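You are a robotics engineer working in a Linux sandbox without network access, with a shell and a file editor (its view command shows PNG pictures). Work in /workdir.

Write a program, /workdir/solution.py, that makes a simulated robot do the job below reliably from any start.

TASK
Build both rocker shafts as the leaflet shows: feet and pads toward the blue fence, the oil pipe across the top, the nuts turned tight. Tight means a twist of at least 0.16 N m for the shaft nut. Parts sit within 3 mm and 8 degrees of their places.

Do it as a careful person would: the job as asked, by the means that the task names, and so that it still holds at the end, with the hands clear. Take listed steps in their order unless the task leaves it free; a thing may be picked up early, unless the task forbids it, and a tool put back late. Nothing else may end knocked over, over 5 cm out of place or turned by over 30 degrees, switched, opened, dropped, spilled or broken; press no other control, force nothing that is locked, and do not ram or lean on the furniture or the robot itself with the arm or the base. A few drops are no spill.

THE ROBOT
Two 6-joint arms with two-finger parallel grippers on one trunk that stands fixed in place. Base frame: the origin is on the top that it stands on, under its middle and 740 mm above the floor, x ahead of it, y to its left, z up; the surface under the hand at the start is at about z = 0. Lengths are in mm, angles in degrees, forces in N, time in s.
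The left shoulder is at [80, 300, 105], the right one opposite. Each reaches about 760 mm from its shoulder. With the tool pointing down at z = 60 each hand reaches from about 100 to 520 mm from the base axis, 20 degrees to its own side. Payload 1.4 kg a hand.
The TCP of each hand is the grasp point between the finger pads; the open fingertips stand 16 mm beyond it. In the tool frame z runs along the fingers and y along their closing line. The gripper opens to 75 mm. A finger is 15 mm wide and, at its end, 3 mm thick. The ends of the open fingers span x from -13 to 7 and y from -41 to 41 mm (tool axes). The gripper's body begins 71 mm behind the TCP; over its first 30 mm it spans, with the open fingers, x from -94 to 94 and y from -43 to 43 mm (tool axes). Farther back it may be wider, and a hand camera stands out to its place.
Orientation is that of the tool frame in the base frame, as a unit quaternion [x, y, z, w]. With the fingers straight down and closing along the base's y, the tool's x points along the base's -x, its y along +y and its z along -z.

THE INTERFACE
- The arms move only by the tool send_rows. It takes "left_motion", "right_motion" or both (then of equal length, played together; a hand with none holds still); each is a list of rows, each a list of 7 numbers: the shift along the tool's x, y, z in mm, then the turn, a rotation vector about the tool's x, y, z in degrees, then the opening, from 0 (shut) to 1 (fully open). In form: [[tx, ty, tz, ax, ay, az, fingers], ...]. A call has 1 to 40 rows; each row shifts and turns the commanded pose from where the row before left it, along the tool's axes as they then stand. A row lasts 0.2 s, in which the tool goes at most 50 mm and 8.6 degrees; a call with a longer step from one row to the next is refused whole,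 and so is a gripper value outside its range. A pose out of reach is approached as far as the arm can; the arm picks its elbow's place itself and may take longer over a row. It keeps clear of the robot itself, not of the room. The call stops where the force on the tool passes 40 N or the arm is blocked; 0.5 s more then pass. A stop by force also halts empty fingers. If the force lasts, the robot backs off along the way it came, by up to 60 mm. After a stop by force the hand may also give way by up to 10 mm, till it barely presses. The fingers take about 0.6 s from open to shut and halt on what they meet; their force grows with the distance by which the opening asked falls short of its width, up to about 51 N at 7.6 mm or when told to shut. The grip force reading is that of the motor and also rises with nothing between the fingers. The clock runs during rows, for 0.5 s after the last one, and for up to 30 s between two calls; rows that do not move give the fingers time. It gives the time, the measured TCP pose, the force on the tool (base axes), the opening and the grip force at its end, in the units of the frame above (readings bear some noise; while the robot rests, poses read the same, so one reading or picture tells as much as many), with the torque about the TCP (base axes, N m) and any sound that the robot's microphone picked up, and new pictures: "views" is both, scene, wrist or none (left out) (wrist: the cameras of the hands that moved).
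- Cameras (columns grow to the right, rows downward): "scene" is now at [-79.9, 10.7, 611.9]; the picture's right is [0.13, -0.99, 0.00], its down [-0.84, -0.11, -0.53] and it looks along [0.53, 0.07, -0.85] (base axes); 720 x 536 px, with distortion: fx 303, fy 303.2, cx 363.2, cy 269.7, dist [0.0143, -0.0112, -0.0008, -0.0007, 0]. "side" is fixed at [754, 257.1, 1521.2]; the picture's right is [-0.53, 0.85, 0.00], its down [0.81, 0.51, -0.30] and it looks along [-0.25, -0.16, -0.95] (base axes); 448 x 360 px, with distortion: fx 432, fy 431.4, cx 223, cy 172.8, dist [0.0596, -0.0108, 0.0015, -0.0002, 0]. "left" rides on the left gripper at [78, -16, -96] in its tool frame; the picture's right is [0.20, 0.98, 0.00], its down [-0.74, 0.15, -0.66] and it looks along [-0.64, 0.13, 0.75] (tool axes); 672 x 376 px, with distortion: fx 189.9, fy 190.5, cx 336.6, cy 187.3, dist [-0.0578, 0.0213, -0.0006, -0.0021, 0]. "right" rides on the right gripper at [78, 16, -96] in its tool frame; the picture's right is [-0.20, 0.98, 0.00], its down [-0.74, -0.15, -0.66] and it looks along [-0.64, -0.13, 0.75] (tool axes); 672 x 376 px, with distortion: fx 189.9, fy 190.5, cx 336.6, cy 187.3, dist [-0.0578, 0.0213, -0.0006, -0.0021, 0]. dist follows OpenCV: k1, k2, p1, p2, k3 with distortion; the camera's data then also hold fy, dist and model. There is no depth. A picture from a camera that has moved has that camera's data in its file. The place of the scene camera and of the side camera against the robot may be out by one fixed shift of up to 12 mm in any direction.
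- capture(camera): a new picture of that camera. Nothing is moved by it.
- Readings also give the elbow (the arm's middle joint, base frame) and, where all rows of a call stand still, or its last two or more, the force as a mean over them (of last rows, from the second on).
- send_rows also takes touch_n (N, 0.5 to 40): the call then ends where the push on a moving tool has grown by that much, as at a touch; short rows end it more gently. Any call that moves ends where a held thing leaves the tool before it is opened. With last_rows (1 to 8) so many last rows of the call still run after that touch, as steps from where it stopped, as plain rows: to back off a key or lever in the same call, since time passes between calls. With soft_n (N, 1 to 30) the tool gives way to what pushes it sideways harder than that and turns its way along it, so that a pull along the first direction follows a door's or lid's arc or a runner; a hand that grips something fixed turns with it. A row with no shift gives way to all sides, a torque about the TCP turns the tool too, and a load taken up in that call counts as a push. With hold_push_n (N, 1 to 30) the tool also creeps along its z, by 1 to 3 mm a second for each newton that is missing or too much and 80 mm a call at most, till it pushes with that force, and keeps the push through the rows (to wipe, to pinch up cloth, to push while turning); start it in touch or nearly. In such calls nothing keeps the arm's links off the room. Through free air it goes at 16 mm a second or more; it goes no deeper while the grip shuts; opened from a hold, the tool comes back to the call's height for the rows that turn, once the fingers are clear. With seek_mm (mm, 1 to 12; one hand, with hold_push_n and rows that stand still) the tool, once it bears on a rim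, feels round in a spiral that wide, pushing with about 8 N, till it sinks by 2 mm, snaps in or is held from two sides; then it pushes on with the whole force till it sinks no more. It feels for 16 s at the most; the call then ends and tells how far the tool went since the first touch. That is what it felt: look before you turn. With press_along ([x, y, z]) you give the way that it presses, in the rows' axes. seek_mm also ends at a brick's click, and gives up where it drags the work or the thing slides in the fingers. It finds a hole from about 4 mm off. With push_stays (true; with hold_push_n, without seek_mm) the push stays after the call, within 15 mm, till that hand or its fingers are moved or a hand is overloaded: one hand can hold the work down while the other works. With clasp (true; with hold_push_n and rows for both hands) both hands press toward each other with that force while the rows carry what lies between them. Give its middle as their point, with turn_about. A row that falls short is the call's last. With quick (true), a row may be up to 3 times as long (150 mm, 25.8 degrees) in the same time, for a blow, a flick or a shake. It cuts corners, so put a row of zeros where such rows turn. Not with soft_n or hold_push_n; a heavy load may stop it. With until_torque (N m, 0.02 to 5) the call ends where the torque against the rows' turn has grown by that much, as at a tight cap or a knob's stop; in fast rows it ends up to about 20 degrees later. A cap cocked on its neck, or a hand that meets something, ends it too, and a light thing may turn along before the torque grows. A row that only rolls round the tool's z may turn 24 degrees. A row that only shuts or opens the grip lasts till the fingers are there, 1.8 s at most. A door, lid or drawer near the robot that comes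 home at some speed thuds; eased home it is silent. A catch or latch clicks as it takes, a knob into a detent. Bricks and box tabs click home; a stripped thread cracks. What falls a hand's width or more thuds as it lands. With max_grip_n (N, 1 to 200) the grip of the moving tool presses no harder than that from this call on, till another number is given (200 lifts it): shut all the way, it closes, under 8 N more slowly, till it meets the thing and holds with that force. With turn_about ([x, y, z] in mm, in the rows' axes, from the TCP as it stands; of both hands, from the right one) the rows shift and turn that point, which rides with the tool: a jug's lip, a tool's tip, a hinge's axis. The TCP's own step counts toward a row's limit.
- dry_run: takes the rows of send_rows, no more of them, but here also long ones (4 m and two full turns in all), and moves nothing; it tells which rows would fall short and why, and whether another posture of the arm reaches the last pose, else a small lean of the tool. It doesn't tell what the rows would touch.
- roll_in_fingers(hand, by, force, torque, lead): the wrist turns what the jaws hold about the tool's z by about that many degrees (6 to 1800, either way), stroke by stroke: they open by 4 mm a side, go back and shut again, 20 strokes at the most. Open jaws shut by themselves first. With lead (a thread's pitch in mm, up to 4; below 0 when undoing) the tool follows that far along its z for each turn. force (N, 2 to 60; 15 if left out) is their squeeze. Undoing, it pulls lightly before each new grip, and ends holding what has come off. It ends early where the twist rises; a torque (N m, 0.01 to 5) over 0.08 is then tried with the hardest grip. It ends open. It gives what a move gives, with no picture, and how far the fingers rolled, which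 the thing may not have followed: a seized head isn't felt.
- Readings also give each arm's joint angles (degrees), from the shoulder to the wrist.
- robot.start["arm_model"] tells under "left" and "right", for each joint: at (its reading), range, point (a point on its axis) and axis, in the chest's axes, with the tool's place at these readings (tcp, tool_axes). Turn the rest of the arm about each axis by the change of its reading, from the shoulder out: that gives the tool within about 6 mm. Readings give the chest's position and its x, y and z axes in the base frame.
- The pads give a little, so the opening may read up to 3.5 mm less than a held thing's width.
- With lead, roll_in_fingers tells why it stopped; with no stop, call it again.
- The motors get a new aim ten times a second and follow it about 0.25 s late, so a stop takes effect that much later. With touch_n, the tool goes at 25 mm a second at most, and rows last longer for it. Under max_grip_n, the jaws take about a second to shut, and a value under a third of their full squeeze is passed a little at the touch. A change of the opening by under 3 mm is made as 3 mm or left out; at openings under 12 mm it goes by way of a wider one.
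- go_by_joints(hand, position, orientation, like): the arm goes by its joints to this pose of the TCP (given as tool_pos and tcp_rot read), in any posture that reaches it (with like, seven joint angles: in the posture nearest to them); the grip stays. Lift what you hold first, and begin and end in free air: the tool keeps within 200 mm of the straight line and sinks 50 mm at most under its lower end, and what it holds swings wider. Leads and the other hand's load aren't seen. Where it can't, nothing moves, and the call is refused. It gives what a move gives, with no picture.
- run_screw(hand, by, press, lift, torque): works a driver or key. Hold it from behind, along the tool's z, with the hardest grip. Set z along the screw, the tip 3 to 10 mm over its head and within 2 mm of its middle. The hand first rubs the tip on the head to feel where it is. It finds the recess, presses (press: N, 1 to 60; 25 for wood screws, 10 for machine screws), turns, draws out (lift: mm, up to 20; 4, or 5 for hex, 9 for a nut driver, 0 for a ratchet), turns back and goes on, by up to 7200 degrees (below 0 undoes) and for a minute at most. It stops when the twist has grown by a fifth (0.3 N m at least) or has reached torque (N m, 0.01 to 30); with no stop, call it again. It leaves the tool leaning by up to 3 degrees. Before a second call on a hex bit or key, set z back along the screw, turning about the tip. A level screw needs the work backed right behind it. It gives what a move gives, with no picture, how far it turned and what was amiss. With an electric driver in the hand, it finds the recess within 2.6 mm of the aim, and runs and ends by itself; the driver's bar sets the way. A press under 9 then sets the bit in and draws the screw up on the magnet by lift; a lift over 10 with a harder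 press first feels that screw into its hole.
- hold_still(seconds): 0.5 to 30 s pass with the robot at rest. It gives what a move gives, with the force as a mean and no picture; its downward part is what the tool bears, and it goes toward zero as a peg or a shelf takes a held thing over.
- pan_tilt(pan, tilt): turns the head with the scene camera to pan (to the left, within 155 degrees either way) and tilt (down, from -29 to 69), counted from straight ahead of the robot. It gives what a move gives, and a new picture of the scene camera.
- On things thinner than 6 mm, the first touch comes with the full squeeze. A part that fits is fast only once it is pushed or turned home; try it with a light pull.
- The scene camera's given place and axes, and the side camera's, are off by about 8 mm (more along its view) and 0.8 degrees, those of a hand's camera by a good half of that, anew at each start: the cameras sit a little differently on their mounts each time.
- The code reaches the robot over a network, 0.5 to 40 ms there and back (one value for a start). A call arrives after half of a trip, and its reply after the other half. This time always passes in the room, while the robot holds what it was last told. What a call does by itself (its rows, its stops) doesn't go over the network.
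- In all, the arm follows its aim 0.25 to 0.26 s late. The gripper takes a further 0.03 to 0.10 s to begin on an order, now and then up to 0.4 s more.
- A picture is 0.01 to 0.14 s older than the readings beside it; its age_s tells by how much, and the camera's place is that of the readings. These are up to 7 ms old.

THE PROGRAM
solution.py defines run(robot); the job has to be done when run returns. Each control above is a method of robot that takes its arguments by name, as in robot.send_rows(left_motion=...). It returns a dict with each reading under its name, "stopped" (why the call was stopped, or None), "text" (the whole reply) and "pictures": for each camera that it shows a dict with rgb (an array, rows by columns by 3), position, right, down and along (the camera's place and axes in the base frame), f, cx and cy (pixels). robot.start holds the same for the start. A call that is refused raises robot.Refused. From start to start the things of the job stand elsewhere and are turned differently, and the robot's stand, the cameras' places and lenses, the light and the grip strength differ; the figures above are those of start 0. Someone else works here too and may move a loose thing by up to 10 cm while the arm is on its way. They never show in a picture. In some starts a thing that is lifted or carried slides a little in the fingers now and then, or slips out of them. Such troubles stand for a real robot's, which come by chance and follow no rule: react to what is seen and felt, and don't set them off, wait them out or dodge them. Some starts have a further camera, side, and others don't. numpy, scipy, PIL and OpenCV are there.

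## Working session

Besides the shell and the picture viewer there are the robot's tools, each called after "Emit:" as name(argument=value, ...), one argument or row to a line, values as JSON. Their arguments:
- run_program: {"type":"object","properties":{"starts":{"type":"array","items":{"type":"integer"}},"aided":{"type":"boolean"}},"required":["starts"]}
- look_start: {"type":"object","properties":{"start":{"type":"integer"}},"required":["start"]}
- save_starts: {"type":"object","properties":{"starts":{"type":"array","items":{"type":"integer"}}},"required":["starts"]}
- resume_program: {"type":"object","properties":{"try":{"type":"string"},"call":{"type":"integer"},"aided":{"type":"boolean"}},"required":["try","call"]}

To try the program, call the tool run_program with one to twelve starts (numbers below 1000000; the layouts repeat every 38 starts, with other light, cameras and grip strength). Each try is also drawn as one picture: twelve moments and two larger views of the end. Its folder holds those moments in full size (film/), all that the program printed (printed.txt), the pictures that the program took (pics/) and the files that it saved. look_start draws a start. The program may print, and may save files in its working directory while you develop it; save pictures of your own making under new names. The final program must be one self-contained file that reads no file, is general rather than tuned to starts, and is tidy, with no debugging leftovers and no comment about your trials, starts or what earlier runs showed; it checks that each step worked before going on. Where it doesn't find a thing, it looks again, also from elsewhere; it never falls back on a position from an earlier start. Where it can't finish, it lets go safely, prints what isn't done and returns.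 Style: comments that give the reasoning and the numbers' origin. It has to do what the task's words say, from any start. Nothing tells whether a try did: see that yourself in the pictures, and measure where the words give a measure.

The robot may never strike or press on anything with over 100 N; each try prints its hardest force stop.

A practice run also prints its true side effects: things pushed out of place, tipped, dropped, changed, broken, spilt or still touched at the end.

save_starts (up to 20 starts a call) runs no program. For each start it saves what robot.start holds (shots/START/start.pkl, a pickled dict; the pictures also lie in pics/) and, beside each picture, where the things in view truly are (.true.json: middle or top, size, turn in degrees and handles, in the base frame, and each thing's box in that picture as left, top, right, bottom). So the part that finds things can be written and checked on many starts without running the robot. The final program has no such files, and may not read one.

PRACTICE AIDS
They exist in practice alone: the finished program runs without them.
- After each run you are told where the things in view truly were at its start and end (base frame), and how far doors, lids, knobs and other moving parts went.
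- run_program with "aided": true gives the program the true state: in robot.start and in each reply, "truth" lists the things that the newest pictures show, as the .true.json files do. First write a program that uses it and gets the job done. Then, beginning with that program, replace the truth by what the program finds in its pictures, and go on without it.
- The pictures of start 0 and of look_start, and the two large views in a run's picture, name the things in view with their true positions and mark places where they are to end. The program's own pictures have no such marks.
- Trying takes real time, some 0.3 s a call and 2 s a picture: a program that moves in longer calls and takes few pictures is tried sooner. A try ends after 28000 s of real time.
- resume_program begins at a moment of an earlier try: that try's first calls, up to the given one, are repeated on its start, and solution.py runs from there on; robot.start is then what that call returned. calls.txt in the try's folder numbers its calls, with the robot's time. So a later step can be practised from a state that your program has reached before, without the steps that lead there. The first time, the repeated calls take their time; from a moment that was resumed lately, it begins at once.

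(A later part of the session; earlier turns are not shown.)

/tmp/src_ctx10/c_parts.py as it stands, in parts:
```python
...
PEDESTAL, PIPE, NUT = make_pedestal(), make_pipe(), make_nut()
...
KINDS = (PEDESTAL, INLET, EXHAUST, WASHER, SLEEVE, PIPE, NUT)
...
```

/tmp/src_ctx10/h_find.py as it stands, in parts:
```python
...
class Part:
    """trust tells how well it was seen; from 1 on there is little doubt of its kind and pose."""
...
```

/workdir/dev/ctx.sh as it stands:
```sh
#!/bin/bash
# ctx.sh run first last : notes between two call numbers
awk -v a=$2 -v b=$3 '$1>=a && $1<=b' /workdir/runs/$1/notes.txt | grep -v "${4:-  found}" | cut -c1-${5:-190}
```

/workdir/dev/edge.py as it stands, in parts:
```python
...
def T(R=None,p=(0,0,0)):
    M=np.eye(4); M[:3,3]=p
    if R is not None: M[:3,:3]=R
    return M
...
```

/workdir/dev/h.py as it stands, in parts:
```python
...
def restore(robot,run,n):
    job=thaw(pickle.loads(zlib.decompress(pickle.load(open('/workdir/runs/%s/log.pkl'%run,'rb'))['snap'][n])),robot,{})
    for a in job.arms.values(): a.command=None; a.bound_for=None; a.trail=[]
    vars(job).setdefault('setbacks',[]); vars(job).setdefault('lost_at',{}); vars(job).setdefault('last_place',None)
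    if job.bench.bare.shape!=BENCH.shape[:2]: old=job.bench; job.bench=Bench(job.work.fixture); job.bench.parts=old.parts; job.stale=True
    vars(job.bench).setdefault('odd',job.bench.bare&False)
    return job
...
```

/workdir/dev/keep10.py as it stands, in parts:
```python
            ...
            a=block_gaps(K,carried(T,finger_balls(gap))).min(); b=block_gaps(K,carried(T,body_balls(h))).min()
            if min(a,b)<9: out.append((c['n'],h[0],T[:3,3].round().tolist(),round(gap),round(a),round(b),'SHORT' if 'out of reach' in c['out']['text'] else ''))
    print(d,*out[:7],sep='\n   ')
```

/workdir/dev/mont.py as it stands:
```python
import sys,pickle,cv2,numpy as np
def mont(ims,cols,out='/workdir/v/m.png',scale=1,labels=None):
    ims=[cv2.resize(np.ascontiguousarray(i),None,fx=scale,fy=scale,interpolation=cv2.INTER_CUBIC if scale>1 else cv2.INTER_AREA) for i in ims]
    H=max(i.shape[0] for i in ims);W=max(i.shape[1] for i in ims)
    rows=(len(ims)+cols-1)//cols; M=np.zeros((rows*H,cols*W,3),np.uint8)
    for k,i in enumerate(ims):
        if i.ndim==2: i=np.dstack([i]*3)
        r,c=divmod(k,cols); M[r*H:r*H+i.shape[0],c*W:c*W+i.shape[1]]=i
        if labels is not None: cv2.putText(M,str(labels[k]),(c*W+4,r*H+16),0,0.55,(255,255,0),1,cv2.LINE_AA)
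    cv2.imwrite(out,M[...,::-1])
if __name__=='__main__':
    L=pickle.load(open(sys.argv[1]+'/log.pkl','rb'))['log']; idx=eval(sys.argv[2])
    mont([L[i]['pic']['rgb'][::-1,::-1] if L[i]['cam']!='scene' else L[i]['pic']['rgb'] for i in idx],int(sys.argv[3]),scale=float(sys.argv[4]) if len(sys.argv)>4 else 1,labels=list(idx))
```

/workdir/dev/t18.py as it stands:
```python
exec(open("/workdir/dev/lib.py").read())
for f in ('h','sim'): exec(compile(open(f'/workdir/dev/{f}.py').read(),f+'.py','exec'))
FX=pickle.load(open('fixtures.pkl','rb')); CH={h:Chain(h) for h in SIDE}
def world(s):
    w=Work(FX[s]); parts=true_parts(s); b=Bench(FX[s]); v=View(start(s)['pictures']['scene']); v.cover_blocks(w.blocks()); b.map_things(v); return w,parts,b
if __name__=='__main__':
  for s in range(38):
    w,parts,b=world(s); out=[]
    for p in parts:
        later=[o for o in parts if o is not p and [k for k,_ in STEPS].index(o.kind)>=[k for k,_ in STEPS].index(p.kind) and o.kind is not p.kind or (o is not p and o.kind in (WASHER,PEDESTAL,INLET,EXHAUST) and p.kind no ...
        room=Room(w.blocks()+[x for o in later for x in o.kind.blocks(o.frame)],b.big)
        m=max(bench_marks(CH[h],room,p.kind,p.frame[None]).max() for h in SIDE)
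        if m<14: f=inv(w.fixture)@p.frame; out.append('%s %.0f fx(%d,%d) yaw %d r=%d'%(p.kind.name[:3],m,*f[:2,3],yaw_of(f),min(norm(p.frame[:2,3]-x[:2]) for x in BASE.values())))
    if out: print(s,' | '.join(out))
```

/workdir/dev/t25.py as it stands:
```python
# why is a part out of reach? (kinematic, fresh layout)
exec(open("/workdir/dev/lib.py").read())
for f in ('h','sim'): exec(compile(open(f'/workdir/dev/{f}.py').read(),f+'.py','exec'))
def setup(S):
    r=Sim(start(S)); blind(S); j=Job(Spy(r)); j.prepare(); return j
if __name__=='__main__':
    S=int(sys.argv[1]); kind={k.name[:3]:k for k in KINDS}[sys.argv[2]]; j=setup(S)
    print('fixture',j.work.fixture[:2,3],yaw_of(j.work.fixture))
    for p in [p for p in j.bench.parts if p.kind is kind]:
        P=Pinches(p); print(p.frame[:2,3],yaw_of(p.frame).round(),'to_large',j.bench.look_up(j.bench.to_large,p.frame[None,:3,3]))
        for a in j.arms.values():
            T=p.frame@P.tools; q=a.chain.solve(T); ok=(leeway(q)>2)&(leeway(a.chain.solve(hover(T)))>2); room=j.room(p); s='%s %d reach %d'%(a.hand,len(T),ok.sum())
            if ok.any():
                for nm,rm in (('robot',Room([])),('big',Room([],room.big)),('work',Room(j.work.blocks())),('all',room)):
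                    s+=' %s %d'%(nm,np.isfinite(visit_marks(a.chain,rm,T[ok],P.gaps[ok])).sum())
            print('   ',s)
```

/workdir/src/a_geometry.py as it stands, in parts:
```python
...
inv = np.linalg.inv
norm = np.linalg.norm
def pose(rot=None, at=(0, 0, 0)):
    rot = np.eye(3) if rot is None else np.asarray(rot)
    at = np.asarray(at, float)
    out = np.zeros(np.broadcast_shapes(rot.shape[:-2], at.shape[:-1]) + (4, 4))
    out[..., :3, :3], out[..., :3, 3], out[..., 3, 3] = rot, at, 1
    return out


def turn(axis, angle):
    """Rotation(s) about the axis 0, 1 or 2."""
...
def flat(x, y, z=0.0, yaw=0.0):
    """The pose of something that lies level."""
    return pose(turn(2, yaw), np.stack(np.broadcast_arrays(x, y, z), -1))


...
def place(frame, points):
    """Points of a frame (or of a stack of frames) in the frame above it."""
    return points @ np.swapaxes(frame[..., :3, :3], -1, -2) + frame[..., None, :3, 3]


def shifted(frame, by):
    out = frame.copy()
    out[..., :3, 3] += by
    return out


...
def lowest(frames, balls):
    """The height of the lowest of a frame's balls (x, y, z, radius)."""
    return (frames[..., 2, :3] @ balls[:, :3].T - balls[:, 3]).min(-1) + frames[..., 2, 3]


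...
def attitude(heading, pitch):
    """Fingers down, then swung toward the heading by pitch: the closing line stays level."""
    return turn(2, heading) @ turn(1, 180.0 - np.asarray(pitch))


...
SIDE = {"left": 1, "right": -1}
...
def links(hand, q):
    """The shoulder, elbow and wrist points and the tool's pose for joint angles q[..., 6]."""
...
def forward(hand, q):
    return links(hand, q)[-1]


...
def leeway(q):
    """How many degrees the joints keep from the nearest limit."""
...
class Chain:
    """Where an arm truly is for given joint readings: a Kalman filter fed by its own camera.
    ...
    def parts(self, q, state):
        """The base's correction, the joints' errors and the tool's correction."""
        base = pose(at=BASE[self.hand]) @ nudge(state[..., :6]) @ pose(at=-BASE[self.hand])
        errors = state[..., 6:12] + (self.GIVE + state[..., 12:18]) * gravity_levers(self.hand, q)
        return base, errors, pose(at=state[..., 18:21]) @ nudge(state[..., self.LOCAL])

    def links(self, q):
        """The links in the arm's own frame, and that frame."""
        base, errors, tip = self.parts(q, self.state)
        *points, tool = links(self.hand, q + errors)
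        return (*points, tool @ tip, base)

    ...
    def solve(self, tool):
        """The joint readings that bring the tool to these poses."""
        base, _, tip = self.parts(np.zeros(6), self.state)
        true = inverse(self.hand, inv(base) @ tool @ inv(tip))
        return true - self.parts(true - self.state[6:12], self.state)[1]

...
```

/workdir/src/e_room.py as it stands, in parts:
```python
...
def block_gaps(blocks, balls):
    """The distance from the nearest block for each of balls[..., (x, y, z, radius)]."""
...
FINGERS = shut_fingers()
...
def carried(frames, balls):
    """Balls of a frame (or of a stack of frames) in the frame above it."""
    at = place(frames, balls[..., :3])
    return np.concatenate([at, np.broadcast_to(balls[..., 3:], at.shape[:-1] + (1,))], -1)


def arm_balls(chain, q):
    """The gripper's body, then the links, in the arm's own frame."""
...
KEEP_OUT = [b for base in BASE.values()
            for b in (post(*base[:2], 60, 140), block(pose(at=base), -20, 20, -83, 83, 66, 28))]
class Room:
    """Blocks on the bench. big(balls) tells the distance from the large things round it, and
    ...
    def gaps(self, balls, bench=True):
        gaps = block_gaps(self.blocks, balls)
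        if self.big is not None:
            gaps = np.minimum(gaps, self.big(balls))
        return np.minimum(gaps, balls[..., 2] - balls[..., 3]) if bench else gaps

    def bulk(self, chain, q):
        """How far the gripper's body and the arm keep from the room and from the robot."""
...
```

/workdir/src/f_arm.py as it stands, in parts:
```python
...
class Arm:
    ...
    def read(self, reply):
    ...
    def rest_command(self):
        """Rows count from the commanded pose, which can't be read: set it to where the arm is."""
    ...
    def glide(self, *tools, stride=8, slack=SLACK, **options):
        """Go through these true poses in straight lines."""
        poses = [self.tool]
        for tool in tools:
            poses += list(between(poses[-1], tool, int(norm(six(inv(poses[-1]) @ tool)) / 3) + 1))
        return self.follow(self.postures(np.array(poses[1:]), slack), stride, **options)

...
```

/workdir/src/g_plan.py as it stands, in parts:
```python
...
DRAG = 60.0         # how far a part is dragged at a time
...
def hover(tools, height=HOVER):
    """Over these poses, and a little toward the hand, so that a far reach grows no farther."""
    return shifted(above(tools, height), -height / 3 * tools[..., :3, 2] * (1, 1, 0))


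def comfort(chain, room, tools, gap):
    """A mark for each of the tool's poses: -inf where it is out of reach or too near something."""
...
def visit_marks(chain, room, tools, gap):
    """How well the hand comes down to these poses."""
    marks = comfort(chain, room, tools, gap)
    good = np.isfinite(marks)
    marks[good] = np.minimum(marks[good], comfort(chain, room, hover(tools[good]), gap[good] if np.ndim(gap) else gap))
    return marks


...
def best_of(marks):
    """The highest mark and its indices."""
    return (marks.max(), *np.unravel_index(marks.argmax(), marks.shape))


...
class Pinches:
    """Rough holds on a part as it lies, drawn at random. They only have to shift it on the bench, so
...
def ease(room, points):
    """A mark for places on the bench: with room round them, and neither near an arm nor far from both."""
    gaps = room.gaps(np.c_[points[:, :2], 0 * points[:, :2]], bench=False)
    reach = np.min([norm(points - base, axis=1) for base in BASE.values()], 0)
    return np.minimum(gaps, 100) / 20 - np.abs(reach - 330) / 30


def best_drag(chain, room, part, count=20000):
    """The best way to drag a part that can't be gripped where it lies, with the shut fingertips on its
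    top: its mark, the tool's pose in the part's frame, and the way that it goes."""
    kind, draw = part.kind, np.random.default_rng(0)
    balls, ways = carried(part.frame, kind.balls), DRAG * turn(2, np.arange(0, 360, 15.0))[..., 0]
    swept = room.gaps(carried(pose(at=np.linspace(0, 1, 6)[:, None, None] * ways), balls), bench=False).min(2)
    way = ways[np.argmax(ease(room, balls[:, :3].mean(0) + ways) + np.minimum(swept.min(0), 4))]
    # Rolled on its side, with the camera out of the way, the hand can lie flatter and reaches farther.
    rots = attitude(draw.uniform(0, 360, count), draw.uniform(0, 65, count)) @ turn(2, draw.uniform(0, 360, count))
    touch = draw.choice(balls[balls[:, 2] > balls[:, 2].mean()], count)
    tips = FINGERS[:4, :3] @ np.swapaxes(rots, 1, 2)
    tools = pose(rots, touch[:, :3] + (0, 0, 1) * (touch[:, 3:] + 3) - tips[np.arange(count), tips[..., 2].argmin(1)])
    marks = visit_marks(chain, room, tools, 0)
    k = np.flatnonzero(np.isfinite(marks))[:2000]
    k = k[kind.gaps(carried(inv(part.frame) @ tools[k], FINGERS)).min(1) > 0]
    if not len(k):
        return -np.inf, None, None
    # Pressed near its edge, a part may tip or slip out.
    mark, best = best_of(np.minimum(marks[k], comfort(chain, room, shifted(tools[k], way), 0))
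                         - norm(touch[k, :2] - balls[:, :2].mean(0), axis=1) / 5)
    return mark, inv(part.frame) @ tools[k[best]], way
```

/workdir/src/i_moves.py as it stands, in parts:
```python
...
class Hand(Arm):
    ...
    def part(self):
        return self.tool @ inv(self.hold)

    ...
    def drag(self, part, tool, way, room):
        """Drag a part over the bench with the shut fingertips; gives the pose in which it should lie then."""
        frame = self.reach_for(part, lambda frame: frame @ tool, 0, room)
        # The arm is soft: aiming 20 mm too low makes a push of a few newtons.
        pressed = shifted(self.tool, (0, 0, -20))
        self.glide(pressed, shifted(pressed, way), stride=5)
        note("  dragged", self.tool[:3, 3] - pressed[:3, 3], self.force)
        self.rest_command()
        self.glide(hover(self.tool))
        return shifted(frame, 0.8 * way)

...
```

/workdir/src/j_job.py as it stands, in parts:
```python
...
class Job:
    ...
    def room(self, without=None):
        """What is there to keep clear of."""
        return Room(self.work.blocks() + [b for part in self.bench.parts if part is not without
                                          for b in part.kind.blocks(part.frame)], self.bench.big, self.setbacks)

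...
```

View /workdir/shots/11/pics/000_scene.png

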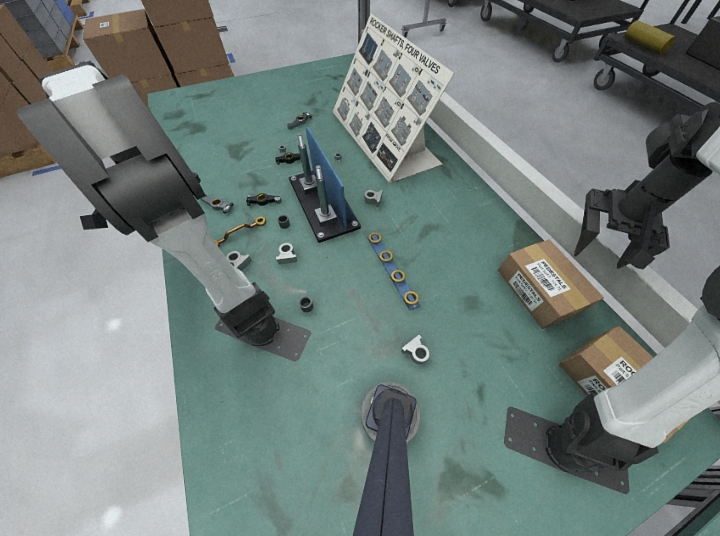

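```bash
cd /workdir/dev; cat t19.py | head -30; cat e15.py; ./ctx.sh 030_start133 395 480 | head -70
```

```text
from t18 import *
rng=np.random.default_rng(0)
def marks(ch,room,T,gap,up=35):
    m=comfort(ch,room,T,gap); g=np.isfinite(m); m[g]=np.minimum(m[g],comfort(ch,room,shifted(T[g],(0,0,up)-12*T[g][:,:3,2]*(1,1,0)),gap)); return m
def grasps(p,grips,N,pit,roll):
    out=[]
    for x,y,hd,play,w in grips:
        R=turn(2,hd+rng.uniform(-play,play,N)+rng.choice(p.kind.turns,N))@turn(0,rng.uniform(-roll,roll,N))@turn(1,180-rng.uniform(*pit,N))
        tip=R@np.array([2,0,16.]); out.append((p.frame@pose(R,np.array([x,y,5+abs(R[0,2,1])*0])+(0,0,1)*np.abs(R[:,2,1:2])*(w/2+10)-tip),w+16))
    return out
G={PEDESTAL:[(0,0,90,10,34),(0,0,270,12,34),(0,6,0,5,46.4),(0,6,180,5,46.4)],INLET:[(0,0,0,25,34),(0,0,180,25,34)],PIPE:[(0,0,0,10,8)],NUT:[(0,0,0,15,19)],SLEEVE:[(0,0,0,8,28)]}; G[EXHAUST]=G[INLET]
X={INLET:[(x,0,h,10,16) for x in (-33,23) for h in (0,180)],PIPE:[(x,0,h,pl,w) for x,pl,w in ((-45,10,8),(45,10,8),(-65,60,28),(65,60,28)) for h in (0,)]}; X[EXHAUST]=X[INLET]
for s in range(38):
    w,parts,b=world(s); out=[]
    for p in parts:
        if p.kind is WASHER: continue
        order=[k for k,_ in STEPS]; later=[o for o in parts if o is not p and (order.index(o.kind)>=order.index(p.kind) or p.kind not in (PIPE,NUT))]
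        room=Room(w.blocks()+[x for o in later for x in o.kind.blocks(o.frame)])
        m=max(bench_marks(CH[h],room,p.kind,p.frame[None]).max() for h in SIDE)
        if m<14:
            f=inv(w.fixture)@p.frame; best=lambda gs:max([-np.inf]+[marks(CH[h],room,T,g).max() for T,g in gs for h in SIDE])
            hooks=[]
            for x,_ in p.kind.bores:
                N=3000; R=turn(2,rng.uniform(0,360,N))@turn(1,180-60*np.sqrt(rng.random(N)))@turn(2,rng.uniform(0,360,N)); hooks.append((p.frame@pose(R,(x,0,p.kind.height-6)-R@np.array([2,0,16.])),0))
            print(s,'%s fx(%d,%d) yaw %d r=%d'%(p.kind.name[:3],*f[:2,3],yaw_of(f),min(norm(p.frame[:2,3]-x[:2]) for x in BASE.values())),'now %.0f neg %.0f roll %.0f extra %.0f all %.0f hook %.0f'%(m,best(grasps(p,G[p.kind],500,(-30,48),0)),best(grasps(p,G[p.kind],1500,(-30,48),15)),best(grasps(p,X.get(p.kind,[]),500,(-30,48),0)),best(grasps(p,X.get(p.kind,[]),1500,(-30,48),25)),best(hooks)),flush=True)

 395 p98  lookout left 1.05 154.65
 398 p99    fixture [-0.3  0.1  1.2 -0.2 -0.2  0.2] 0.67 110
 398 p99    seated inlet rocker 106.00 [ 0.3 -0.5 -0.4  0.5] 0.75 57 colour 0.00
 398 p99  SNAP 398 9 clock [885.6]
 398 p99  plan exhaust rocker [None]
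 398 p99    shift 23.61 left [787.8 336.7] lean 0.00 DRAG [-0.4 -0.8 -0.5] [-13.9 -11.4  29.2] [-60.   0.   0.]
 401 p100   see exhaust rocker [ -0.   -0.1   0.3  -0.1   0.   -0.  -17.1  -3.9  -0.8] 0.82 colour 0.00
 404 p101   see exhaust rocker [ 0.5 -0.1  0.3 -0.   0.   0.  -1.   1.9  0.3] 0.71 colour False
 407 p101   grasp off [-0.1 -1.4  0.8  0.6 -0.2 -0.1]
 408 p101   dragged [-58.1   1.3   4.9] [ 7.5  0.8 -1.5]
 410 p101 lookout left 0.85 519.66
 413 p102   fixture [0. 0. 0. 0. 0. 0.] 0.00 0
 413 p102 lookout left 0.65 147.87
 415 p103   fixture [ 0.1  0.   0.   0.  -0.  -0. ] 0.34 17
 415 p103 examine exhaust rocker [721.7 339.3   0. ] 68.60 at [768.8 333.9  -0. ] lean 0.00 yaw -88.47 [8.3 0.  0. ]
 415 p103 plan exhaust rocker [None]
 415 p103   shift 23.61 left [768.8 333.9] lean 0.00 DRAG [-0.4  0.7 -0.6] [-12.4  -9.2  31.3] [-60.   0.   0.]
 418 p104   see exhaust rocker [ 0.5 -0.8  0.6  0.1  0.1  0.   0.2  0.5 -3.2] 0.80 colour 0.00
 421 p105   see exhaust rocker [ 0.2  0.3 -0.1 -0.   0.   0.  -0.4 -1.4 -0.6] 0.73 colour False
 422 p105   grasp off [ 0.1  1.5 -0.  -0.4  0.1 -0.2]
 423 p105   dragged [-57.2  -1.4   5.6] [ 7.8 -0.3 -1.1]
 425 p105 lookout left 0.79 479.97
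 428 p106   fixture [0. 0. 0. 0. 0. 0.] 0.00 0
 428 p106 lookout left 0.54 236.77
 430 p107   fixture [0. 0. 0. 0. 0. 0.] 0.00 1
 430 p107 examine exhaust rocker [720.7 337.5   0. ] 68.92 at [761.8 330.4   0. ] lean 0.00 yaw -76.65 [8.3 0.  0. ]
 430 p107 plan exhaust rocker [None]
 430 p107   shift 23.61 left [761.8 330.4] lean 0.00 DRAG [-0.1 -0.7 -0.7] [-17.1  -8.8  30.9] [-60.   0.   0.]
 433 p108   see exhaust rocker [-0.  -0.1  0.  -0.   0.   0.  -4.8 -0.8  1.6] 0.79 colour 0.00
 437 p109   see exhaust rocker [ 0.3  0.1  0.  -0.   0.   0.   0.1  1.3  0.6] 0.75 colour False
 440 p109   grasp off [-0.8 -1.7 -1.2  0.2  0.1 -0. ]
 441 p109   dragged [-58.4   0.4   2.9] [ 7.5 -0.4 -1.2]
 443 p109 lookout left 1.12 0.00
 445 p110   fixture [-1.2  0.5  1.2 -0.3  0.  -0.3] 0.63 51
 445 p110 lookout left 0.91 492.74
 447 p111   fixture [0. 0. 0. 0. 0. 0.] 0.00 0
 447 p111 examine exhaust rocker [707.8 335.4   0. ] 67.28 at [760.3 331.4  -0. ] lean 0.00 yaw -73.36 [8.2 0.  0. ]
 447 p111 plan exhaust rocker [None]
 447 p111   shift 23.61 left [760.3 331.4] lean 0.00 DRAG [-0.1 -0.7 -0.7] [-17.6  -8.5  30.9] [-60.   0.   0.]
 450 p112   see exhaust rocker [ 0.1  0.3  0.3 -0.1 -0.   0.  -1.1 -0.1 -0.3] 0.79 colour 0.00
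 453 p113   see exhaust rocker [ 0.1 -0.3  0.2 -0.   0.  -0.  -1.4  0.1 -0.1] 0.74 colour False
 455 p113   grasp off [ 0.1 -0.8 -0.1  0.2 -0.1 -0.2]
 456 p113   dragged [-57.8   0.8   4.2] [ 8.2 -0.7 -1.6]
 458 p113 lookout left 1.13 0.00
 460 p114   fixture [-0.6  0.8  0.7 -0.3 -0.1 -0.5] 0.75 51
 460 p114 lookout left 0.71 404.30
 462 p115   fixture [0. 0. 0. 0. 0. 0.] 0.00 0
 462 p115 examine exhaust rocker [708.6 335.8   0. ] 64.53 at [757.7 330.5  -0. ] lean 0.00 yaw -75.62 [8.1 0.  0. ]
 462 p115 plan exhaust rocker [None]
 462 p115   shift 23.61 left [757.7 330.5] lean 0.00 DRAG [-0.1 -0.7 -0.7] [-17.2  -8.7  30.9] [-60.   0.   0.]
 465 p116   see exhaust rocker [ 0.1  0.3  0.2 -0.1 -0.   0.   2.   1.5  1.8] 0.78 colour 0.00
 468 p117   see exhaust rocker [-0.  -0.4  0.1 -0.  -0.   0.  -1.6 -0.3 -0.1] 0.76 colour False
 471 p117   grasp off [-0.1 -1.1  0.7  0.7  0.1 -0.2]
 472 p117   dragged [-58.8  -0.8   4.4] [ 7.8  0.1 -0.5]
 474 p117 lookout left 1.12 0.00
 476 p118   fixture [-0.9  1.1  1.1 -0.3 -0.1 -0.5] 0.74 53
 476 p118 lookout left 0.69 282.73
 478 p119   fixture [0. 0. 0. 0. 0. 0.] 0.00 0
 478 p119 examine exhaust rocker [708.9 336.2   0. ] 64.45 at [759.6 331.6  -0. ] lean 0.00 yaw -73.83 [8.2 0.  0. ]
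 478 p119 plan exhaust rocker [None]
 478 p119   shift 23.61 left [759.6 331.6] lean 0.00 DRAG [-0.1 -0.7 -0.7] [-17.5  -8.5  30.9] [-60.   0.   0.]
```

```bash
cd /workdir/dev; cat > px <<'EOF'
#!/bin/bash
cd /workdir/dev; export OMP_NUM_THREADS=1; (echo "from ed import *"; cat) | python -
EOF
chmod +x px; ./px <<'EOF'
cut('src/g_plan.py','def best_drag(',None,'''def best_drag(chain, room, part, count=60000):
    """The best way to drag a part that can't be gripped where it lies: the shut fingers reach over one
    of its edges, bear on it and draw back. Gives a mark, the tool's pose in the part's frame, and the way."""
    kind, draw = part.kind, np.random.default_rng(0)
    balls = carried(part.frame, kind.balls)
    middle = balls[:, :3].mean(0)
    edges, headings = draw.choice(balls[balls[:, 2] > middle[2] - 0.1], count), draw.uniform(0, 360, count)
    ahead = turn(2, headings)[..., 0]
    tips = edges[:, :3] + ahead * draw.uniform(7, 15, (count, 1)) + (0, 0, 1) * (edges[:, 3:] + 6)
    # Rolled on its side, with the camera out of the way, the hand can lie flatter and reaches farther.
    rots = attitude(headings, draw.uniform(0, 68, count)) @ turn(2, draw.uniform(0, 360, count))
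    tools, ways = pose(rots, tips - rots @ FINGERS[:4, :3].mean(0)), -DRAG * ahead
    k = np.flatnonzero(leeway(chain.solve(tools)) > 2)
    k = k[(norm(tips[k, None, :2] - balls[:, :2], axis=2) - balls[:, 3]).min(1) > 3][:2500]
    if not len(k):
        return -np.inf, None, None
    tools, ways, arms = tools[k], ways[k], middle - edges[k, :3]
    marks = np.min([comfort(chain, Room([]), shifted(tools, (0, 0, -6)), 0), visit_marks(chain, room, tools, 0),
                    visit_marks(chain, room, shifted(tools, ways), 0)], 0)
    marks[kind.gaps(carried(inv(part.frame) @ tools, FINGERS)).min(1) < 0] = -np.inf
    # Wanted: fingers whose underside falls steeply, a pull in line with the part's middle, a free way.
    fall = lowest(tools, FINGERS[FINGERS[:, 2] == 1]) - lowest(tools, FINGERS[:4])
    swept = room.gaps(carried(pose(at=np.linspace(0, 1, 4)[:, None, None] * ways), balls[::2]), bench=False)
    mark, best = best_of(marks / 2 + 2 * np.minimum(fall, 7) - np.abs(np.cross(arms, ahead[k])[:, 2]) / 5
                         + np.minimum(swept.min((0, 2)), 4) + 3 * ease(room, middle + ways))
    return mark, inv(part.frame) @ tools[best], ways[best]
''')
sub('src/i_moves.py','''        """Drag a part over the bench with the shut fingertips; gives''','''        """Drag a part over the bench with the shut fingers; gives''')
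sub('src/i_moves.py','''        self.rest_command()
        self.glide(hover(self.tool))
''','''        self.rest_command()
        self.glide(shifted(self.tool, (0, 0, 15)), hover(self.tool), slack=15)
''')
EOF
cat > t32.py <<'EOF'
from t25 import *
S=int(sys.argv[1]); kind={k.name[:3]:k for k in KINDS}[sys.argv[2]]; j=setup(S)
ps=[p for p in j.bench.parts if p.kind is kind]
if S==1: ps[1].frame=flat(129,344,0,float(sys.argv[3]))
for p in ps:
    for a in j.arms.values():
        t=time.time(); m,T,w=best_drag(a.chain,j.room(p),p)
        if np.isfinite(m):
            W=p.frame@T; print(p.frame[:2,3],a.hand,'mark %.1f'%m,'tip',place(T,FINGERS[:4,:3]).mean(0),'z row',W[2,:3],'way',w,'fall %.1f'%(lowest(W,FINGERS[FINGERS[:,2]==1])-lowest(W,FINGERS[:4])),'q',a.chain.solve(W),'%.1fs'%(time.time()-t))
        else: print(p.frame[:2,3],a.hand,'none')
EOF
export OMP_NUM_THREADS=1; python t32.py 11 inl & python t32.py 19 exh; wait; python t32.py 1 nut 0
```

```text
[782.5 581.1] left mark -4.5 tip [-40.5  12.7  21. ] z row [-0.1  0.9 -0.5] way [-59. -11.  -0.] fall 4.6 q [23.1 73.7 35.5 10.1 10.9 91.8] 0.2s
[782.5 581.1] right none
[331.4 606.1] left mark 40.1 tip [-10.3  20.9  22. ] z row [ 0.1 -0.6 -0.8] way [-60.   -1.2  -0. ] fall 8.7 q [ 63.3  28.1  99.4  33.5  31.  -45.2] 1.6s
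[331.4 606.1] right none
[753. 333.] left mark 13.1 tip [-7.5 19.3 22. ] z row [-0.   0.7 -0.7] way [-59.1  10.1  -0. ] fall 7.1 q [ 1.9 68.2 36.8 26.3  8.6 95.6] 0.4s
[753. 333.] right none
[575.5 520.9] left mark 27.6 tip [-54.6  14.2  21. ] z row [-0.1  0.7 -0.7] way [-52.6 -28.9  -0. ] fall 7.7 q [17.5 45.4 77.6 11.2 -8.1 75. ] 1.3s
[575.5 520.9] right none
[490. -49.] left mark 14.1 tip [ -3.  -14.4  21. ] z row [ 0.2 -0.2 -1. ] way [-21.   56.2  -0. ] fall 10.0 q [-31.9  61.9  34.4  70.1   9.9 -94.4] 0.9s
[490. -49.] right mark 20.6 tip [19.9 -6.3 21. ] z row [ 0.1  0.2 -1. ] way [-45.9 -38.6  -0. ] fall 11.4 q [ 24.2  43.6  66.4  58.   -3.3 105.9] 1.0s
[129. 344.] left none
[129. 344.] right none
```

```bash
cd /workdir/dev; cat t28.py; ./ctx.sh 030_start115 850 1100 "fixture\|lookout" 230 | head -50; grep SNAP ../runs/030_start115/notes.txt | tail -3
```

```text
exec(open('t25.py').read().split("if __name__")[0])
j=setup(1)
for x,y,yaw in ((134,342,0),(134,342,20),(134,342,40),(129,340,0),(125,340,0),(140,345,0)):
    p=Part(NUT,flat(x,y,0,yaw),1.3); P=Pinches(p); o=[]
    for a in j.arms.values():
        m=P.marks+visit_marks(a.chain,j.room(),p.frame@P.tools,P.gaps); o+=[a.hand,np.isfinite(m).sum(),m.max().round(1),'drag',round(best_drag(a.chain,j.room(),p)[0],1)]
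    print(x,y,yaw,*o)
 850 p176   stroke 18 5.77 [0.1 0.2 0.1] False 18.10
 855 p176 STOP stopped in row 9 (left hand): the torque grew by the amount asked; the commanded pose is now the measured one
 856 p176   stroke 19 59.93 [ 0. -0.  0.] True 18.10
 859 p177   seated nut 159.64 [-0.  -0.1 -0.7  0.3] 0.61 37 colour 0.03
 863 p177   tight 2 120.58 [ 0.1 -0.1  0.2] 18.20
 864 p177   tight 3.50 118.73 [ 0.1 -0.1  0.4] 18.10
 867 p177 SNAP 867 16 clock [1792.4]
 867 p177 survey [('nut', 1, 0, 1)]
 870 p178   found nut(116,336)0.96
 870 p178 survey [('nut', 1, 0, 1)]
 872 p179   found nut(116,336)1.14
 872 p179 survey []
 872 p179 plan nut [None]
 872 p179   shift 15.88 right [116.3 336.7] lean 0.00 DRAG [-0.4 -0.8 -0.5] [  4.2 -17.1  27.8] [52. 30.  0.]
 878 p180   see nut [-0.   0.2 -0.  -0.  -0.   0.   2.5  3.8 -1.7] 0.67 colour 0.00
 881 p181   see nut [ 0.7  0.5  0.1 -0.   0.  -0.  -1.  -0.7  0.6] 0.45 colour False
 881 p181 TROUBLE the nut isn't where it was
 899 p186   found
 899 p186   found
 899 p186   found
 899 p186   found
 899 p186   found
 904 p188 examine nut [130. 290.   0.] 8.00
 904 p188   found nut(116,339)0.74
 904 p188   found
 908 p190 examine nut [116. 340.   0.] 34.66 at [116.6 336.5   0. ] lean 0.00 yaw 90.41 [7.5 0.  0. ]
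 908 p190   found nut(116,337)1.23
 908 p190   found nut(116,336)0.94
 908 p190 plan nut [None]
 908 p190   shift 15.88 right [116.6 336.5] lean 0.00 DRAG [-0.4 -0.8 -0.5] [-5.7 -9.6 27.8] [52. 30.  0.]
 914 p191   see nut [-0.   0.1 -0.1  0.  -0.  -0.   0.6  3.2 -3.1] 0.68 colour 0.00
 918 p191 TROUBLE the right arm fell short
 936 p196   found
 936 p196   found
 936 p196   found
 936 p196   found
 936 p196   found
 941 p198 examine nut [185. 410.   0.] 8.00
 941 p198   found
 941 p198   found
 945 p200 examine nut [178.3 373.3   0. ] 8.00
 945 p200   found
 945 p200   found
 949 p202 examine nut [120. 335.   0.] 29.71 at [117.2 336.1   0. ] lean 0.00 yaw 91.89 [6.8 0.  0. ]
 949 p202   found nut(116,336)0.87
 949 p202   found
 949 p202 plan nut [None]
 949 p202   shift 7.98 right [117.2 336.1] lean 0.00 DRAG [-0.4 -0.8 -0.5] [-5.8 -9.3 27.8] [52. 30.  0.]
 955 p203   see nut [-0.   0.1 -0.1  0.  -0.   0.   0.5  3.8 -3.1] 0.68 colour 0.00
 958 p203 TROUBLE the right arm fell short
 672 p152 SNAP 672 15 clock [1399.6]
 716 p163 SNAP 716 15 clock [1486.3]
 867 p177 SNAP 867 16 clock [1792.4]
```

```bash
cd /workdir/dev; export OMP_NUM_THREADS=1; cat > t33.py <<'EOF'
from lib import *
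exec(compile(open('h.py').read(),'h.py','exec'))
j=restore(None,'030_start115',867)
L=pickle.load(open('../runs/030_start115/log.pkl','rb'))
for c in L['calls']:
    if 'out of reach' in c['out'].get('text',''): print(c['n'],c['out']['text'][:420].replace('\n',' | '))
part=Part(NUT,flat(116.5,336.3,0,90),1.3); room=j.room(j.bench.parts[0] if j.bench.parts else None); draw=np.random.default_rng(0); count=200000
for hand in SIDE:
    chain=j.arms[hand].chain; base=chain.links(np.zeros(6))[-1]; print(hand,'nut in own frame',(inv(base)@part.frame)[:3,3])
    headings=draw.uniform(0,360,count); pit=draw.uniform(0,68,count); roll=draw.uniform(-180,180,count); rots=attitude(headings,pit)@turn(2,roll)
    tools=pose(rots,part.frame[:3,3]+(0,0,17)-rots@FINGERS[:4,:3].mean(0)); q=chain.solve(tools); k=np.flatnonzero(leeway(q)>-3)
    print(len(k))
    if not len(k): continue
    k=k[:6000]; b=room.bulk(chain,q[k]); t=room.tips(chain,tools[k],FINGERS,False); lw=leeway(q[k]); m=np.minimum(np.minimum(b-5,t-1.5),(lw-2)*2)
    for i in np.argsort(-m)[:10]: print('  h %.0f p %.0f r %.0f'%(headings[k[i]],pit[k[i]],roll[k[i]]),'bulk %.1f tips %.1f lee %.1f'%(b[i],t[i],lw[i]),q[k[i]])
EOF
python t33.py; grep -l dry_run *.py; cat keep10.py | head -40
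```

```text
917 clock: 1941.9 | left_tool_pos: [23.3, 493.4, 184.7] | left_tcp_rot: [0.766, -0.641, -0.037, -0.03] | left_wrist_force: [1.2, -2.8, -3.4] | left_wrist_torque: [0.06, 0.0, 0.02] | left_finger_gap: 74.9 | left_grip_force: 0.0 | left_joint angles: [-100.6, -10.0, 0.0, 99.3, 85.4, 90.1, -0.5] | left_elbow: [65.1, 275.0, 364.9] | right_tool_pos: [151.6, 333.8, 25.5] | right_tcp_rot: [0.856, 0.068, -0.268, -0.436] | right_wrist_force: [-2.0, -9.
957 clock: 2062.5 | left_tool_pos: [25.4, 494.7, 183.6] | left_tcp_rot: [0.766, -0.641, -0.036, -0.031] | left_wrist_force: [0.8, -2.2, -2.9] | left_wrist_torque: [0.05, 0.06, 0.05] | left_finger_gap: 74.9 | left_grip_force: 0.0 | left_joint angles: [-100.2, -10.1, 0.0, 99.6, 84.9, 89.9, 0.0] | left_elbow: [65.0, 274.0, 365.0] | right_tool_pos: [150.9, 333.3, 29.4] | right_tcp_rot: [0.856, 0.069, -0.269, -0.436] | right_wrist_force: [-1.0, -9
997 clock: 2172.4 | left_tool_pos: [23.4, 495.0, 184.9] | left_tcp_rot: [0.769, -0.638, -0.038, -0.029] | left_wrist_force: [0.0, -2.8, -1.7] | left_wrist_torque: [0.09, -0.02, -0.02] | left_finger_gap: 74.9 | left_grip_force: 0.1 | left_joint angles: [-100.5, -9.8, 0.0, 99.0, 85.3, 90.2, 0.0] | left_elbow: [65.1, 276.1, 365.2] | right_tool_pos: [145.2, 319.7, 26.4] | right_tcp_rot: [0.874, 0.015, -0.302, -0.38] | right_wrist_force: [1.9, -2.
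1029 clock: 2274.6 | left_tool_pos: [22.8, 495.2, 183.8] | left_tcp_rot: [0.767, -0.639, -0.036, -0.03] | left_wrist_force: [1.8, -2.1, -2.1] | left_wrist_torque: [0.01, -0.02, -0.03] | left_finger_gap: 74.9 | left_grip_force: 0.1 | left_joint angles: [-100.7, -9.7, 0.0, 99.3, 85.1, 90.0, -0.3] | left_elbow: [65.0, 276.1, 364.8] | right_tool_pos: [145.6, 320.9, 28.9] | right_tcp_rot: [0.855, 0.073, -0.275, -0.434] | right_wrist_force: [-2.8, -
1065 clock: 2389.8 | left_tool_pos: [24.4, 494.2, 183.7] | left_tcp_rot: [0.768, -0.639, -0.035, -0.03] | left_wrist_force: [1.1, -2.1, -2.3] | left_wrist_torque: [0.07, -0.07, 0.0] | left_finger_gap: 74.9 | left_grip_force: 0.1 | left_joint angles: [-100.5, -9.9, 0.0, 99.5, 85.1, 89.9, 0.0] | left_elbow: [65.1, 275.0, 365.0] | right_tool_pos: [150.8, 330.9, 30.4] | right_tcp_rot: [0.856, 0.059, -0.266, -0.439] | right_wrist_force: [-1.7, -10.
1097 clock: 2491.7 | left_tool_pos: [22.7, 493.8, 182.4] | left_tcp_rot: [0.766, -0.641, -0.039, -0.024] | left_wrist_force: [0.9, -3.0, -2.7] | left_wrist_torque: [0.07, 0.03, 0.05] | left_finger_gap: 74.9 | left_grip_force: 0.0 | left_joint angles: [-100.2, -10.0, 0.0, 99.9, 84.9, 90.8, -0.2] | left_elbow: [65.1, 275.0, 365.0] | right_tool_pos: [146.7, 321.2, 25.8] | right_tcp_rot: [0.854, 0.088, -0.283, -0.428] | right_wrist_force: [-2.1, -
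1136 clock: 2596.4 | left_tool_pos: [25.2, 495.0, 184.1] | left_tcp_rot: [0.766, -0.642, -0.033, -0.034] | left_wrist_force: [1.1, -3.9, -2.1] | left_wrist_torque: [0.03, 0.04, 0.04] | left_finger_gap: 74.9 | left_grip_force: 0.0 | left_joint angles: [-100.5, -9.9, 0.0, 99.3, 85.1, 89.5, -0.3] | left_elbow: [65.0, 275.0, 365.2] | right_tool_pos: [146.3, 320.3, 25.7] | right_tcp_rot: [0.873, 0.012, -0.299, -0.386] | right_wrist_force: [0.6, 0.1
1174 clock: 2711.3 | left_tool_pos: [26.6, 495.4, 183.0] | left_tcp_rot: [0.767, -0.64, -0.036, -0.031] | left_wrist_force: [1.3, -3.1, -2.7] | left_wrist_torque: [0.01, 0.05, 0.06] | left_finger_gap: 74.9 | left_grip_force: 0.1 | left_joint angles: [-99.8, -9.9, 0.0, 99.6, 84.9, 90.0, 0.4] | left_elbow: [64.0, 274.9, 364.9] | right_tool_pos: [147.8, 320.6, 25.8] | right_tcp_rot: [0.878, 0.0, -0.289, -0.382] | right_wrist_force: [-0.5, -12.3, 
1205 clock: 2810.9 | left_tool_pos: [24.2, 496.8, 182.6] | left_tcp_rot: [0.765, -0.642, -0.035, -0.031] | left_wrist_force: [1.6, -1.2, -3.7] | left_wrist_torque: [0.03, 0.06, 0.04] | left_finger_gap: 74.9 | left_grip_force: 0.0 | left_joint angles: [-100.3, -9.5, 0.0, 99.4, 84.8, 89.9, -0.3] | left_elbow: [63.9, 276.9, 365.1] | right_tool_pos: [142.2, 319.6, 28.7] | right_tcp_rot: [0.859, 0.133, -0.272, -0.413] | right_wrist_force: [-2.9, -9
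left nut in own frame [119.5 345.8   0.9]
12557
  h 210 p 48 r 157 bulk 3.8 tips 7.9 lee 1.5 [ 36.   24.3 128.3  74.5  -4.2 -21.2]
  h 226 p 48 r 163 bulk 3.9 tips 8.0 lee 1.3 [ 46.2  24.2 128.5  74.3   0.5 -19.5]
  h 214 p 48 r 154 bulk 3.9 tips 8.1 lee 1.3 [ 39.5  24.1 128.3  74.7  -3.5 -24.8]
  h 220 p 48 r 161 bulk 5.5 tips 7.9 lee 1.3 [ 42.6  23.5 128.6  74.2  -1.2 -20.2]
  h 233 p 48 r 168 bulk 4.2 tips 8.0 lee 1.2 [ 49.9  24.2 128.8  74.    2.7 -16.6]
  h 229 p 48 r 167 bulk 5.8 tips 7.9 lee 1.2 [ 47.4  23.6 128.9  73.9   1.7 -16.6]
  h 200 p 49 r 149 bulk 3.4 tips 8.0 lee 1.2 [ 30.8  24.2 128.4  74.8  -7.6 -26.6]
  h 220 p 48 r 170 bulk 3.3 tips 7.6 lee 1.7 [ 40.9  24.4 128.2  74.2   0.  -12.4]
  h 216 p 47 r 158 bulk 7.1 tips 7.9 lee 1.1 [ 40.4  22.7 128.9  74.   -2.4 -21.3]
  h 217 p 48 r 151 bulk 4.5 tips 8.3 lee 1.1 [ 41.8  23.7 128.5  74.8  -3.3 -28. ]
right nut in own frame [142.2 344.9   0.6]
15224
  h 126 p 65 r 55 bulk 16.0 tips 28.4 lee 9.5 [ 69.5  72.   35.2  26.7 -48.7  20.1]
  h 113 p 51 r 29 bulk 15.7 tips 16.5 lee 9.9 [ 74.8  66.1  35.7  37.7 -28.4   0.2]
  h 118 p 56 r 40 bulk 15.2 tips 23.5 lee 14.1 [ 72.6  66.   39.9  31.3 -35.6   8.4]
  h 113 p 53 r 27 bulk 14.4 tips 17.0 lee 17.9 [ 74.6  62.6  43.7  30.9 -29.1  -0.5]
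  h 112 p 51 r 25 bulk 14.3 tips 15.7 lee 11.8 [ 75.2  65.   37.5  36.7 -27.5  -2.4]
  h 112 p 50 r 28 bulk 14.2 tips 15.6 lee 7.1 [ 75.1  67.2  32.9  40.1 -27.3  -0.1]
  h 122 p 62 r 54 bulk 13.7 tips 28.2 lee 15.0 [ 70.3  68.3  40.8  25.2 -43.7  21.4]
  h 125 p 67 r 67 bulk 13.2 tips 28.3 lee 17.4 [ 68.7  70.2  43.1  17.  -49.8  35.3]
  h 120 p 60 r 50 bulk 12.1 tips 27.9 lee 17.9 [ 71.   66.2  43.7  24.4 -40.9  18.5]
  h 124 p 59 r 98 bulk 11.9 tips 28.5 lee 7.9 [ 68.8  73.6  33.7  32.5 -44.1  59.6]
e16.py
e20.py
e3.py
h.py
from lib import *
K=[b for base in BASE.values() for b in (post(*base[:2], 60, 140), block(pose(at=base), -20, 20, -83, 83, 66, 28))]
for d in sorted(glob.glob('../runs/026_start*')):
    L=pickle.load(open(d+'/log.pkl','rb')); out=[]
    for c in L['calls']:
        if 'motors' in c and 'h' in c and c['name']=='send_rows':
            h=c['h']; T=forward(h,c['cmds'][-1]); gap=c['out'][h+'_finger_gap']
            a=block_gaps(K,carried(T,finger_balls(gap))).min(); b=block_gaps(K,carried(T,body_balls(h))).min()
            if min(a,b)<9: out.append((c['n'],h[0],T[:3,3].round().tolist(),round(gap),round(a),round(b),'SHORT' if 'out of reach' in c['out']['text'] else ''))
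    print(d,*out[:7],sep='\n   ')
```

```bash
cd /workdir/dev; export OMP_NUM_THREADS=1; cat > t34.py <<'EOF'
from lib import *
L=pickle.load(open('../runs/030_start115/log.pkl','rb')); C=L['calls']
for i,c in enumerate(C):
    if 'out of reach' in c['out'].get('text',''):
        t=c['out']['text']; d=C[i+1]; T=forward('right',d['cmds'][-1]); q=d['cmds'][-1]
        f=block_gaps(KEEP_OUT,carried(T,FINGERS)); ch=Chain('right'); ch.GIVE=0*ch.GIVE; B=arm_balls(ch,q[None])[0]; b=block_gaps(KEEP_OUT,B)
        print(c['n'],t[t.index('out of reach')-60:t.index('out of reach')+150].replace('\n',' | ')); print('    cmd',T[:3,3],q,'fingers %.1f body %.1f'%(f.min(),b.min()),b.argmin(),B[b.argmin()])
EOF
python t34.py; cat e20.py | head -60
```

```text
917  46.2, -94.2] | right_elbow: [122.0, -79.0, 264.9] | right hand out of reach, approached as far as the arm can: row 1 (row 1: the arm would meet the robot's body; short by 4.0 mm and 2.0 degrees) | right joints allow
    cmd [142.63 335.12  12.62] [ 74.8   54.97  70.68   7.5  -45.09 -93.91] fingers -1.4 body -30.7 33 [  79.42 -228.55  142.89   45.  ]
957  46.2, -94.0] | right_elbow: [122.1, -80.3, 267.0] | right hand out of reach, approached as far as the arm can: row 1 (row 1: the arm would meet the robot's body; short by 3.0 mm and 1.0 degrees) | right joints allow
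    cmd [144.85 335.18  13.  ] [ 74.67  54.87  70.86   7.16 -44.83 -93.74] fingers 0.1 body -30.7 33 [  79.56 -228.66  142.98   45.  ]
997  45.9, -89.5] | right_elbow: [121.0, -80.8, 268.1] | right hand out of reach, approached as far as the arm can: row 3 (row 3: the arm would meet the robot's body; short by 5.0 mm and 0.0 degrees) | right joints allow
    cmd [200.12 349.76   4.58] [ 69.76  69.23  40.61  30.99 -47.62 -94.19] fingers 58.5 body -23.3 33 [  88.27 -223.33  128.4    45.  ]
1029  45.4, -94.6] | right_elbow: [120.0, -86.9, 276.1] | right hand out of reach, approached as far as the arm can: row 1 (row 1: the arm would meet the robot's body; short by 4.0 mm and 1.0 degrees) | right joints allow
    cmd [140.   323.43  15.82] [ 74.61  51.95  75.98   5.28 -45.65 -95.39] fingers -0.2 body -31.7 33 [  79.1  -230.61  145.68   45.  ]
1065  47.1, -92.8] | right_elbow: [119.9, -83.1, 271.0] | right hand out of reach, approached as far as the arm can: row 1 (row 1: the arm would meet the robot's body; short by 7.0 mm and 2.0 degrees) | right joints allow
    cmd [143.23 334.9   13.51] [ 74.94  54.26  72.33   5.22 -44.24 -92.37] fingers -1.9 body -31.0 33 [  79.11 -228.96  143.55   45.  ]
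1097  43.4, -97.1] | right_elbow: [123.1, -84.2, 271.0] | right hand out of reach, approached as far as the arm can: row 1 (row 1: the arm would meet the robot's body; short by 4.0 mm and 0.0 degrees) | right joints allow
    cmd [142.41 323.96  12.7 ] [ 74.35  52.97  73.89   8.05 -45.87 -96.86] fingers 2.2 body -31.5 33 [  79.61 -230.01  144.75   45.  ]
1136  46.4, -89.0] | right_elbow: [120.8, -81.1, 269.0] | right hand out of reach, approached as far as the arm can: row 2 (row 2: the arm would meet the robot's body; short by 4.0 mm and 0.0 degrees) | right joints allow
    cmd [200.43 350.38   3.22] [ 69.74  68.84  42.08  29.13 -47.71 -93.62] fingers 58.2 body -23.4 33 [  88.24 -223.5   128.82   45.  ]
1174  48.4, -87.8] | right_elbow: [119.1, -81.8, 270.1] | right hand out of reach, approached as far as the arm can: row 1 (row 1: the arm would meet the other arm; short by 4.0 mm and 2.0 degrees) | right joints allow a 
    cmd [138.74 327.01  17.08] [ 75.43  53.52  69.23  13.25 -43.11 -88.69] fingers -5.0 body -31.3 33 [  78.39 -229.29  144.24   45.  ]
1205 43.0, -104.9] | right_elbow: [123.0, -82.0, 269.0] | right hand out of reach, approached as far as the arm can: row 12 (row 12: the arm would meet the robot's body; short by 3.0 mm and 0.0 degrees) | right joints all
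    cmd [136.81 328.    20.3 ] [  74.75   54.14   68.64   15.64  -46.4  -104.1 ] fingers -2.9 body -31.0 33 [  79.33 -229.1   143.66   45.  ]
def run(robot):
    job=Job(Spy(robot)); job.head_views(); arm=job.arms['right']; arm.command=None
    arm.go_through([np.r_[-100,RAISED[1:]],RAISED,np.r_[40,RAISED[1:]]]); arm.rest_command(); rng=np.random.default_rng(int(robot.start['left_tool_pos'][2]*10)); out=[]; t0=time.time()
    room=Room([]); ch=arm.chain
    while len(out)<700 and time.time()-t0<400:
        mode=len(out)%2
        z=rng.choice([rng.uniform(8,40),rng.uniform(8,40),rng.uniform(40,150)])
        R=attitude(rng.uniform(-30,200),rng.uniform(5,50)); r=np.linspace(270,30,31)
        if mode: a=np.radians(rng.uniform(-80,60)); P=BASE['left']+np.array([np.cos(a),np.sin(a),0])*r[:,None]+(0,0,z)
        else: P=np.c_[r-10,rng.uniform(40,260)+0*r,z+0*r]
        T=pose(R,P); q=inverse('right',T); ok=leeway(q)>0.5
        if not ok.any(): continue
        i0=ok.argmax(); n=np.argmin(np.r_[ok[i0:],False])
        if n<6: continue
        q=q[i0:i0+n]; cl=room.bulk(ch,q)
        if cl[0]<40 or min(cl.min(),room.tips(ch,forward('right',q),finger_balls(75),False).min())>30: continue
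        lead=np.linspace(arm.command,q[0],10)[1:]
        if room.bulk(ch,lead).min()<35: continue
        Q=np.vstack([arm.command,lead,q[1:]]); P=forward('right',Q); rows=np.c_[six(inv(P[:-1])@P[1:]),np.ones(len(Q)-1)]
        try: r=robot.dry_run(right_motion=rows.tolist())
        except robot.Refused as e: note('refused',e); continue
        out.append((mode,Q[1:],r['text']))
    save(out=out); print(len(out),time.time()-t0)
```

```bash
cd /workdir/dev; export OMP_NUM_THREADS=1; cat > t33.py <<'EOF'
from lib import *
exec(compile(open('h.py').read(),'h.py','exec'))
j=restore(None,'030_start115',867)
for x in (116.5,110,104,98):
  p=Part(NUT,flat(x,336.3,0,90),1.3); room=j.room(j.bench.parts[0] if j.bench.parts else None); P=Pinches(p)
  for a in j.arms.values():
        t=time.time(); m,T,w=best_drag(a.chain,room,p); pm=(P.marks+visit_marks(a.chain,room,p.frame@P.tools,P.gaps)).max()
        if np.isfinite(m):
            W=p.frame@T; print(p.frame[:2,3],a.hand,'pinch %.1f mark %.1f'%(pm,m),'tip',place(T,FINGERS[:4,:3]).mean(0),'z row',W[2,:3],'way',w,'fall %.1f'%(lowest(W,FINGERS[FINGERS[:,2]==1])-lowest(W,FINGERS[:4])),'q',a.chain.solve(W),'%.1fs'%(time.time()-t))
        else: print(p.frame[:2,3],a.hand,'none',pm)
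EOF
python t33.py
```

```text
[116.5 336.3] left none -inf
[116.5 336.3] right none -inf
[110.  336.3] left none -inf
[110.  336.3] right none -inf
[104.  336.3] left none -inf
[104.  336.3] right none -inf
[ 98.  336.3] left none -inf
[ 98.  336.3] right none -inf
```

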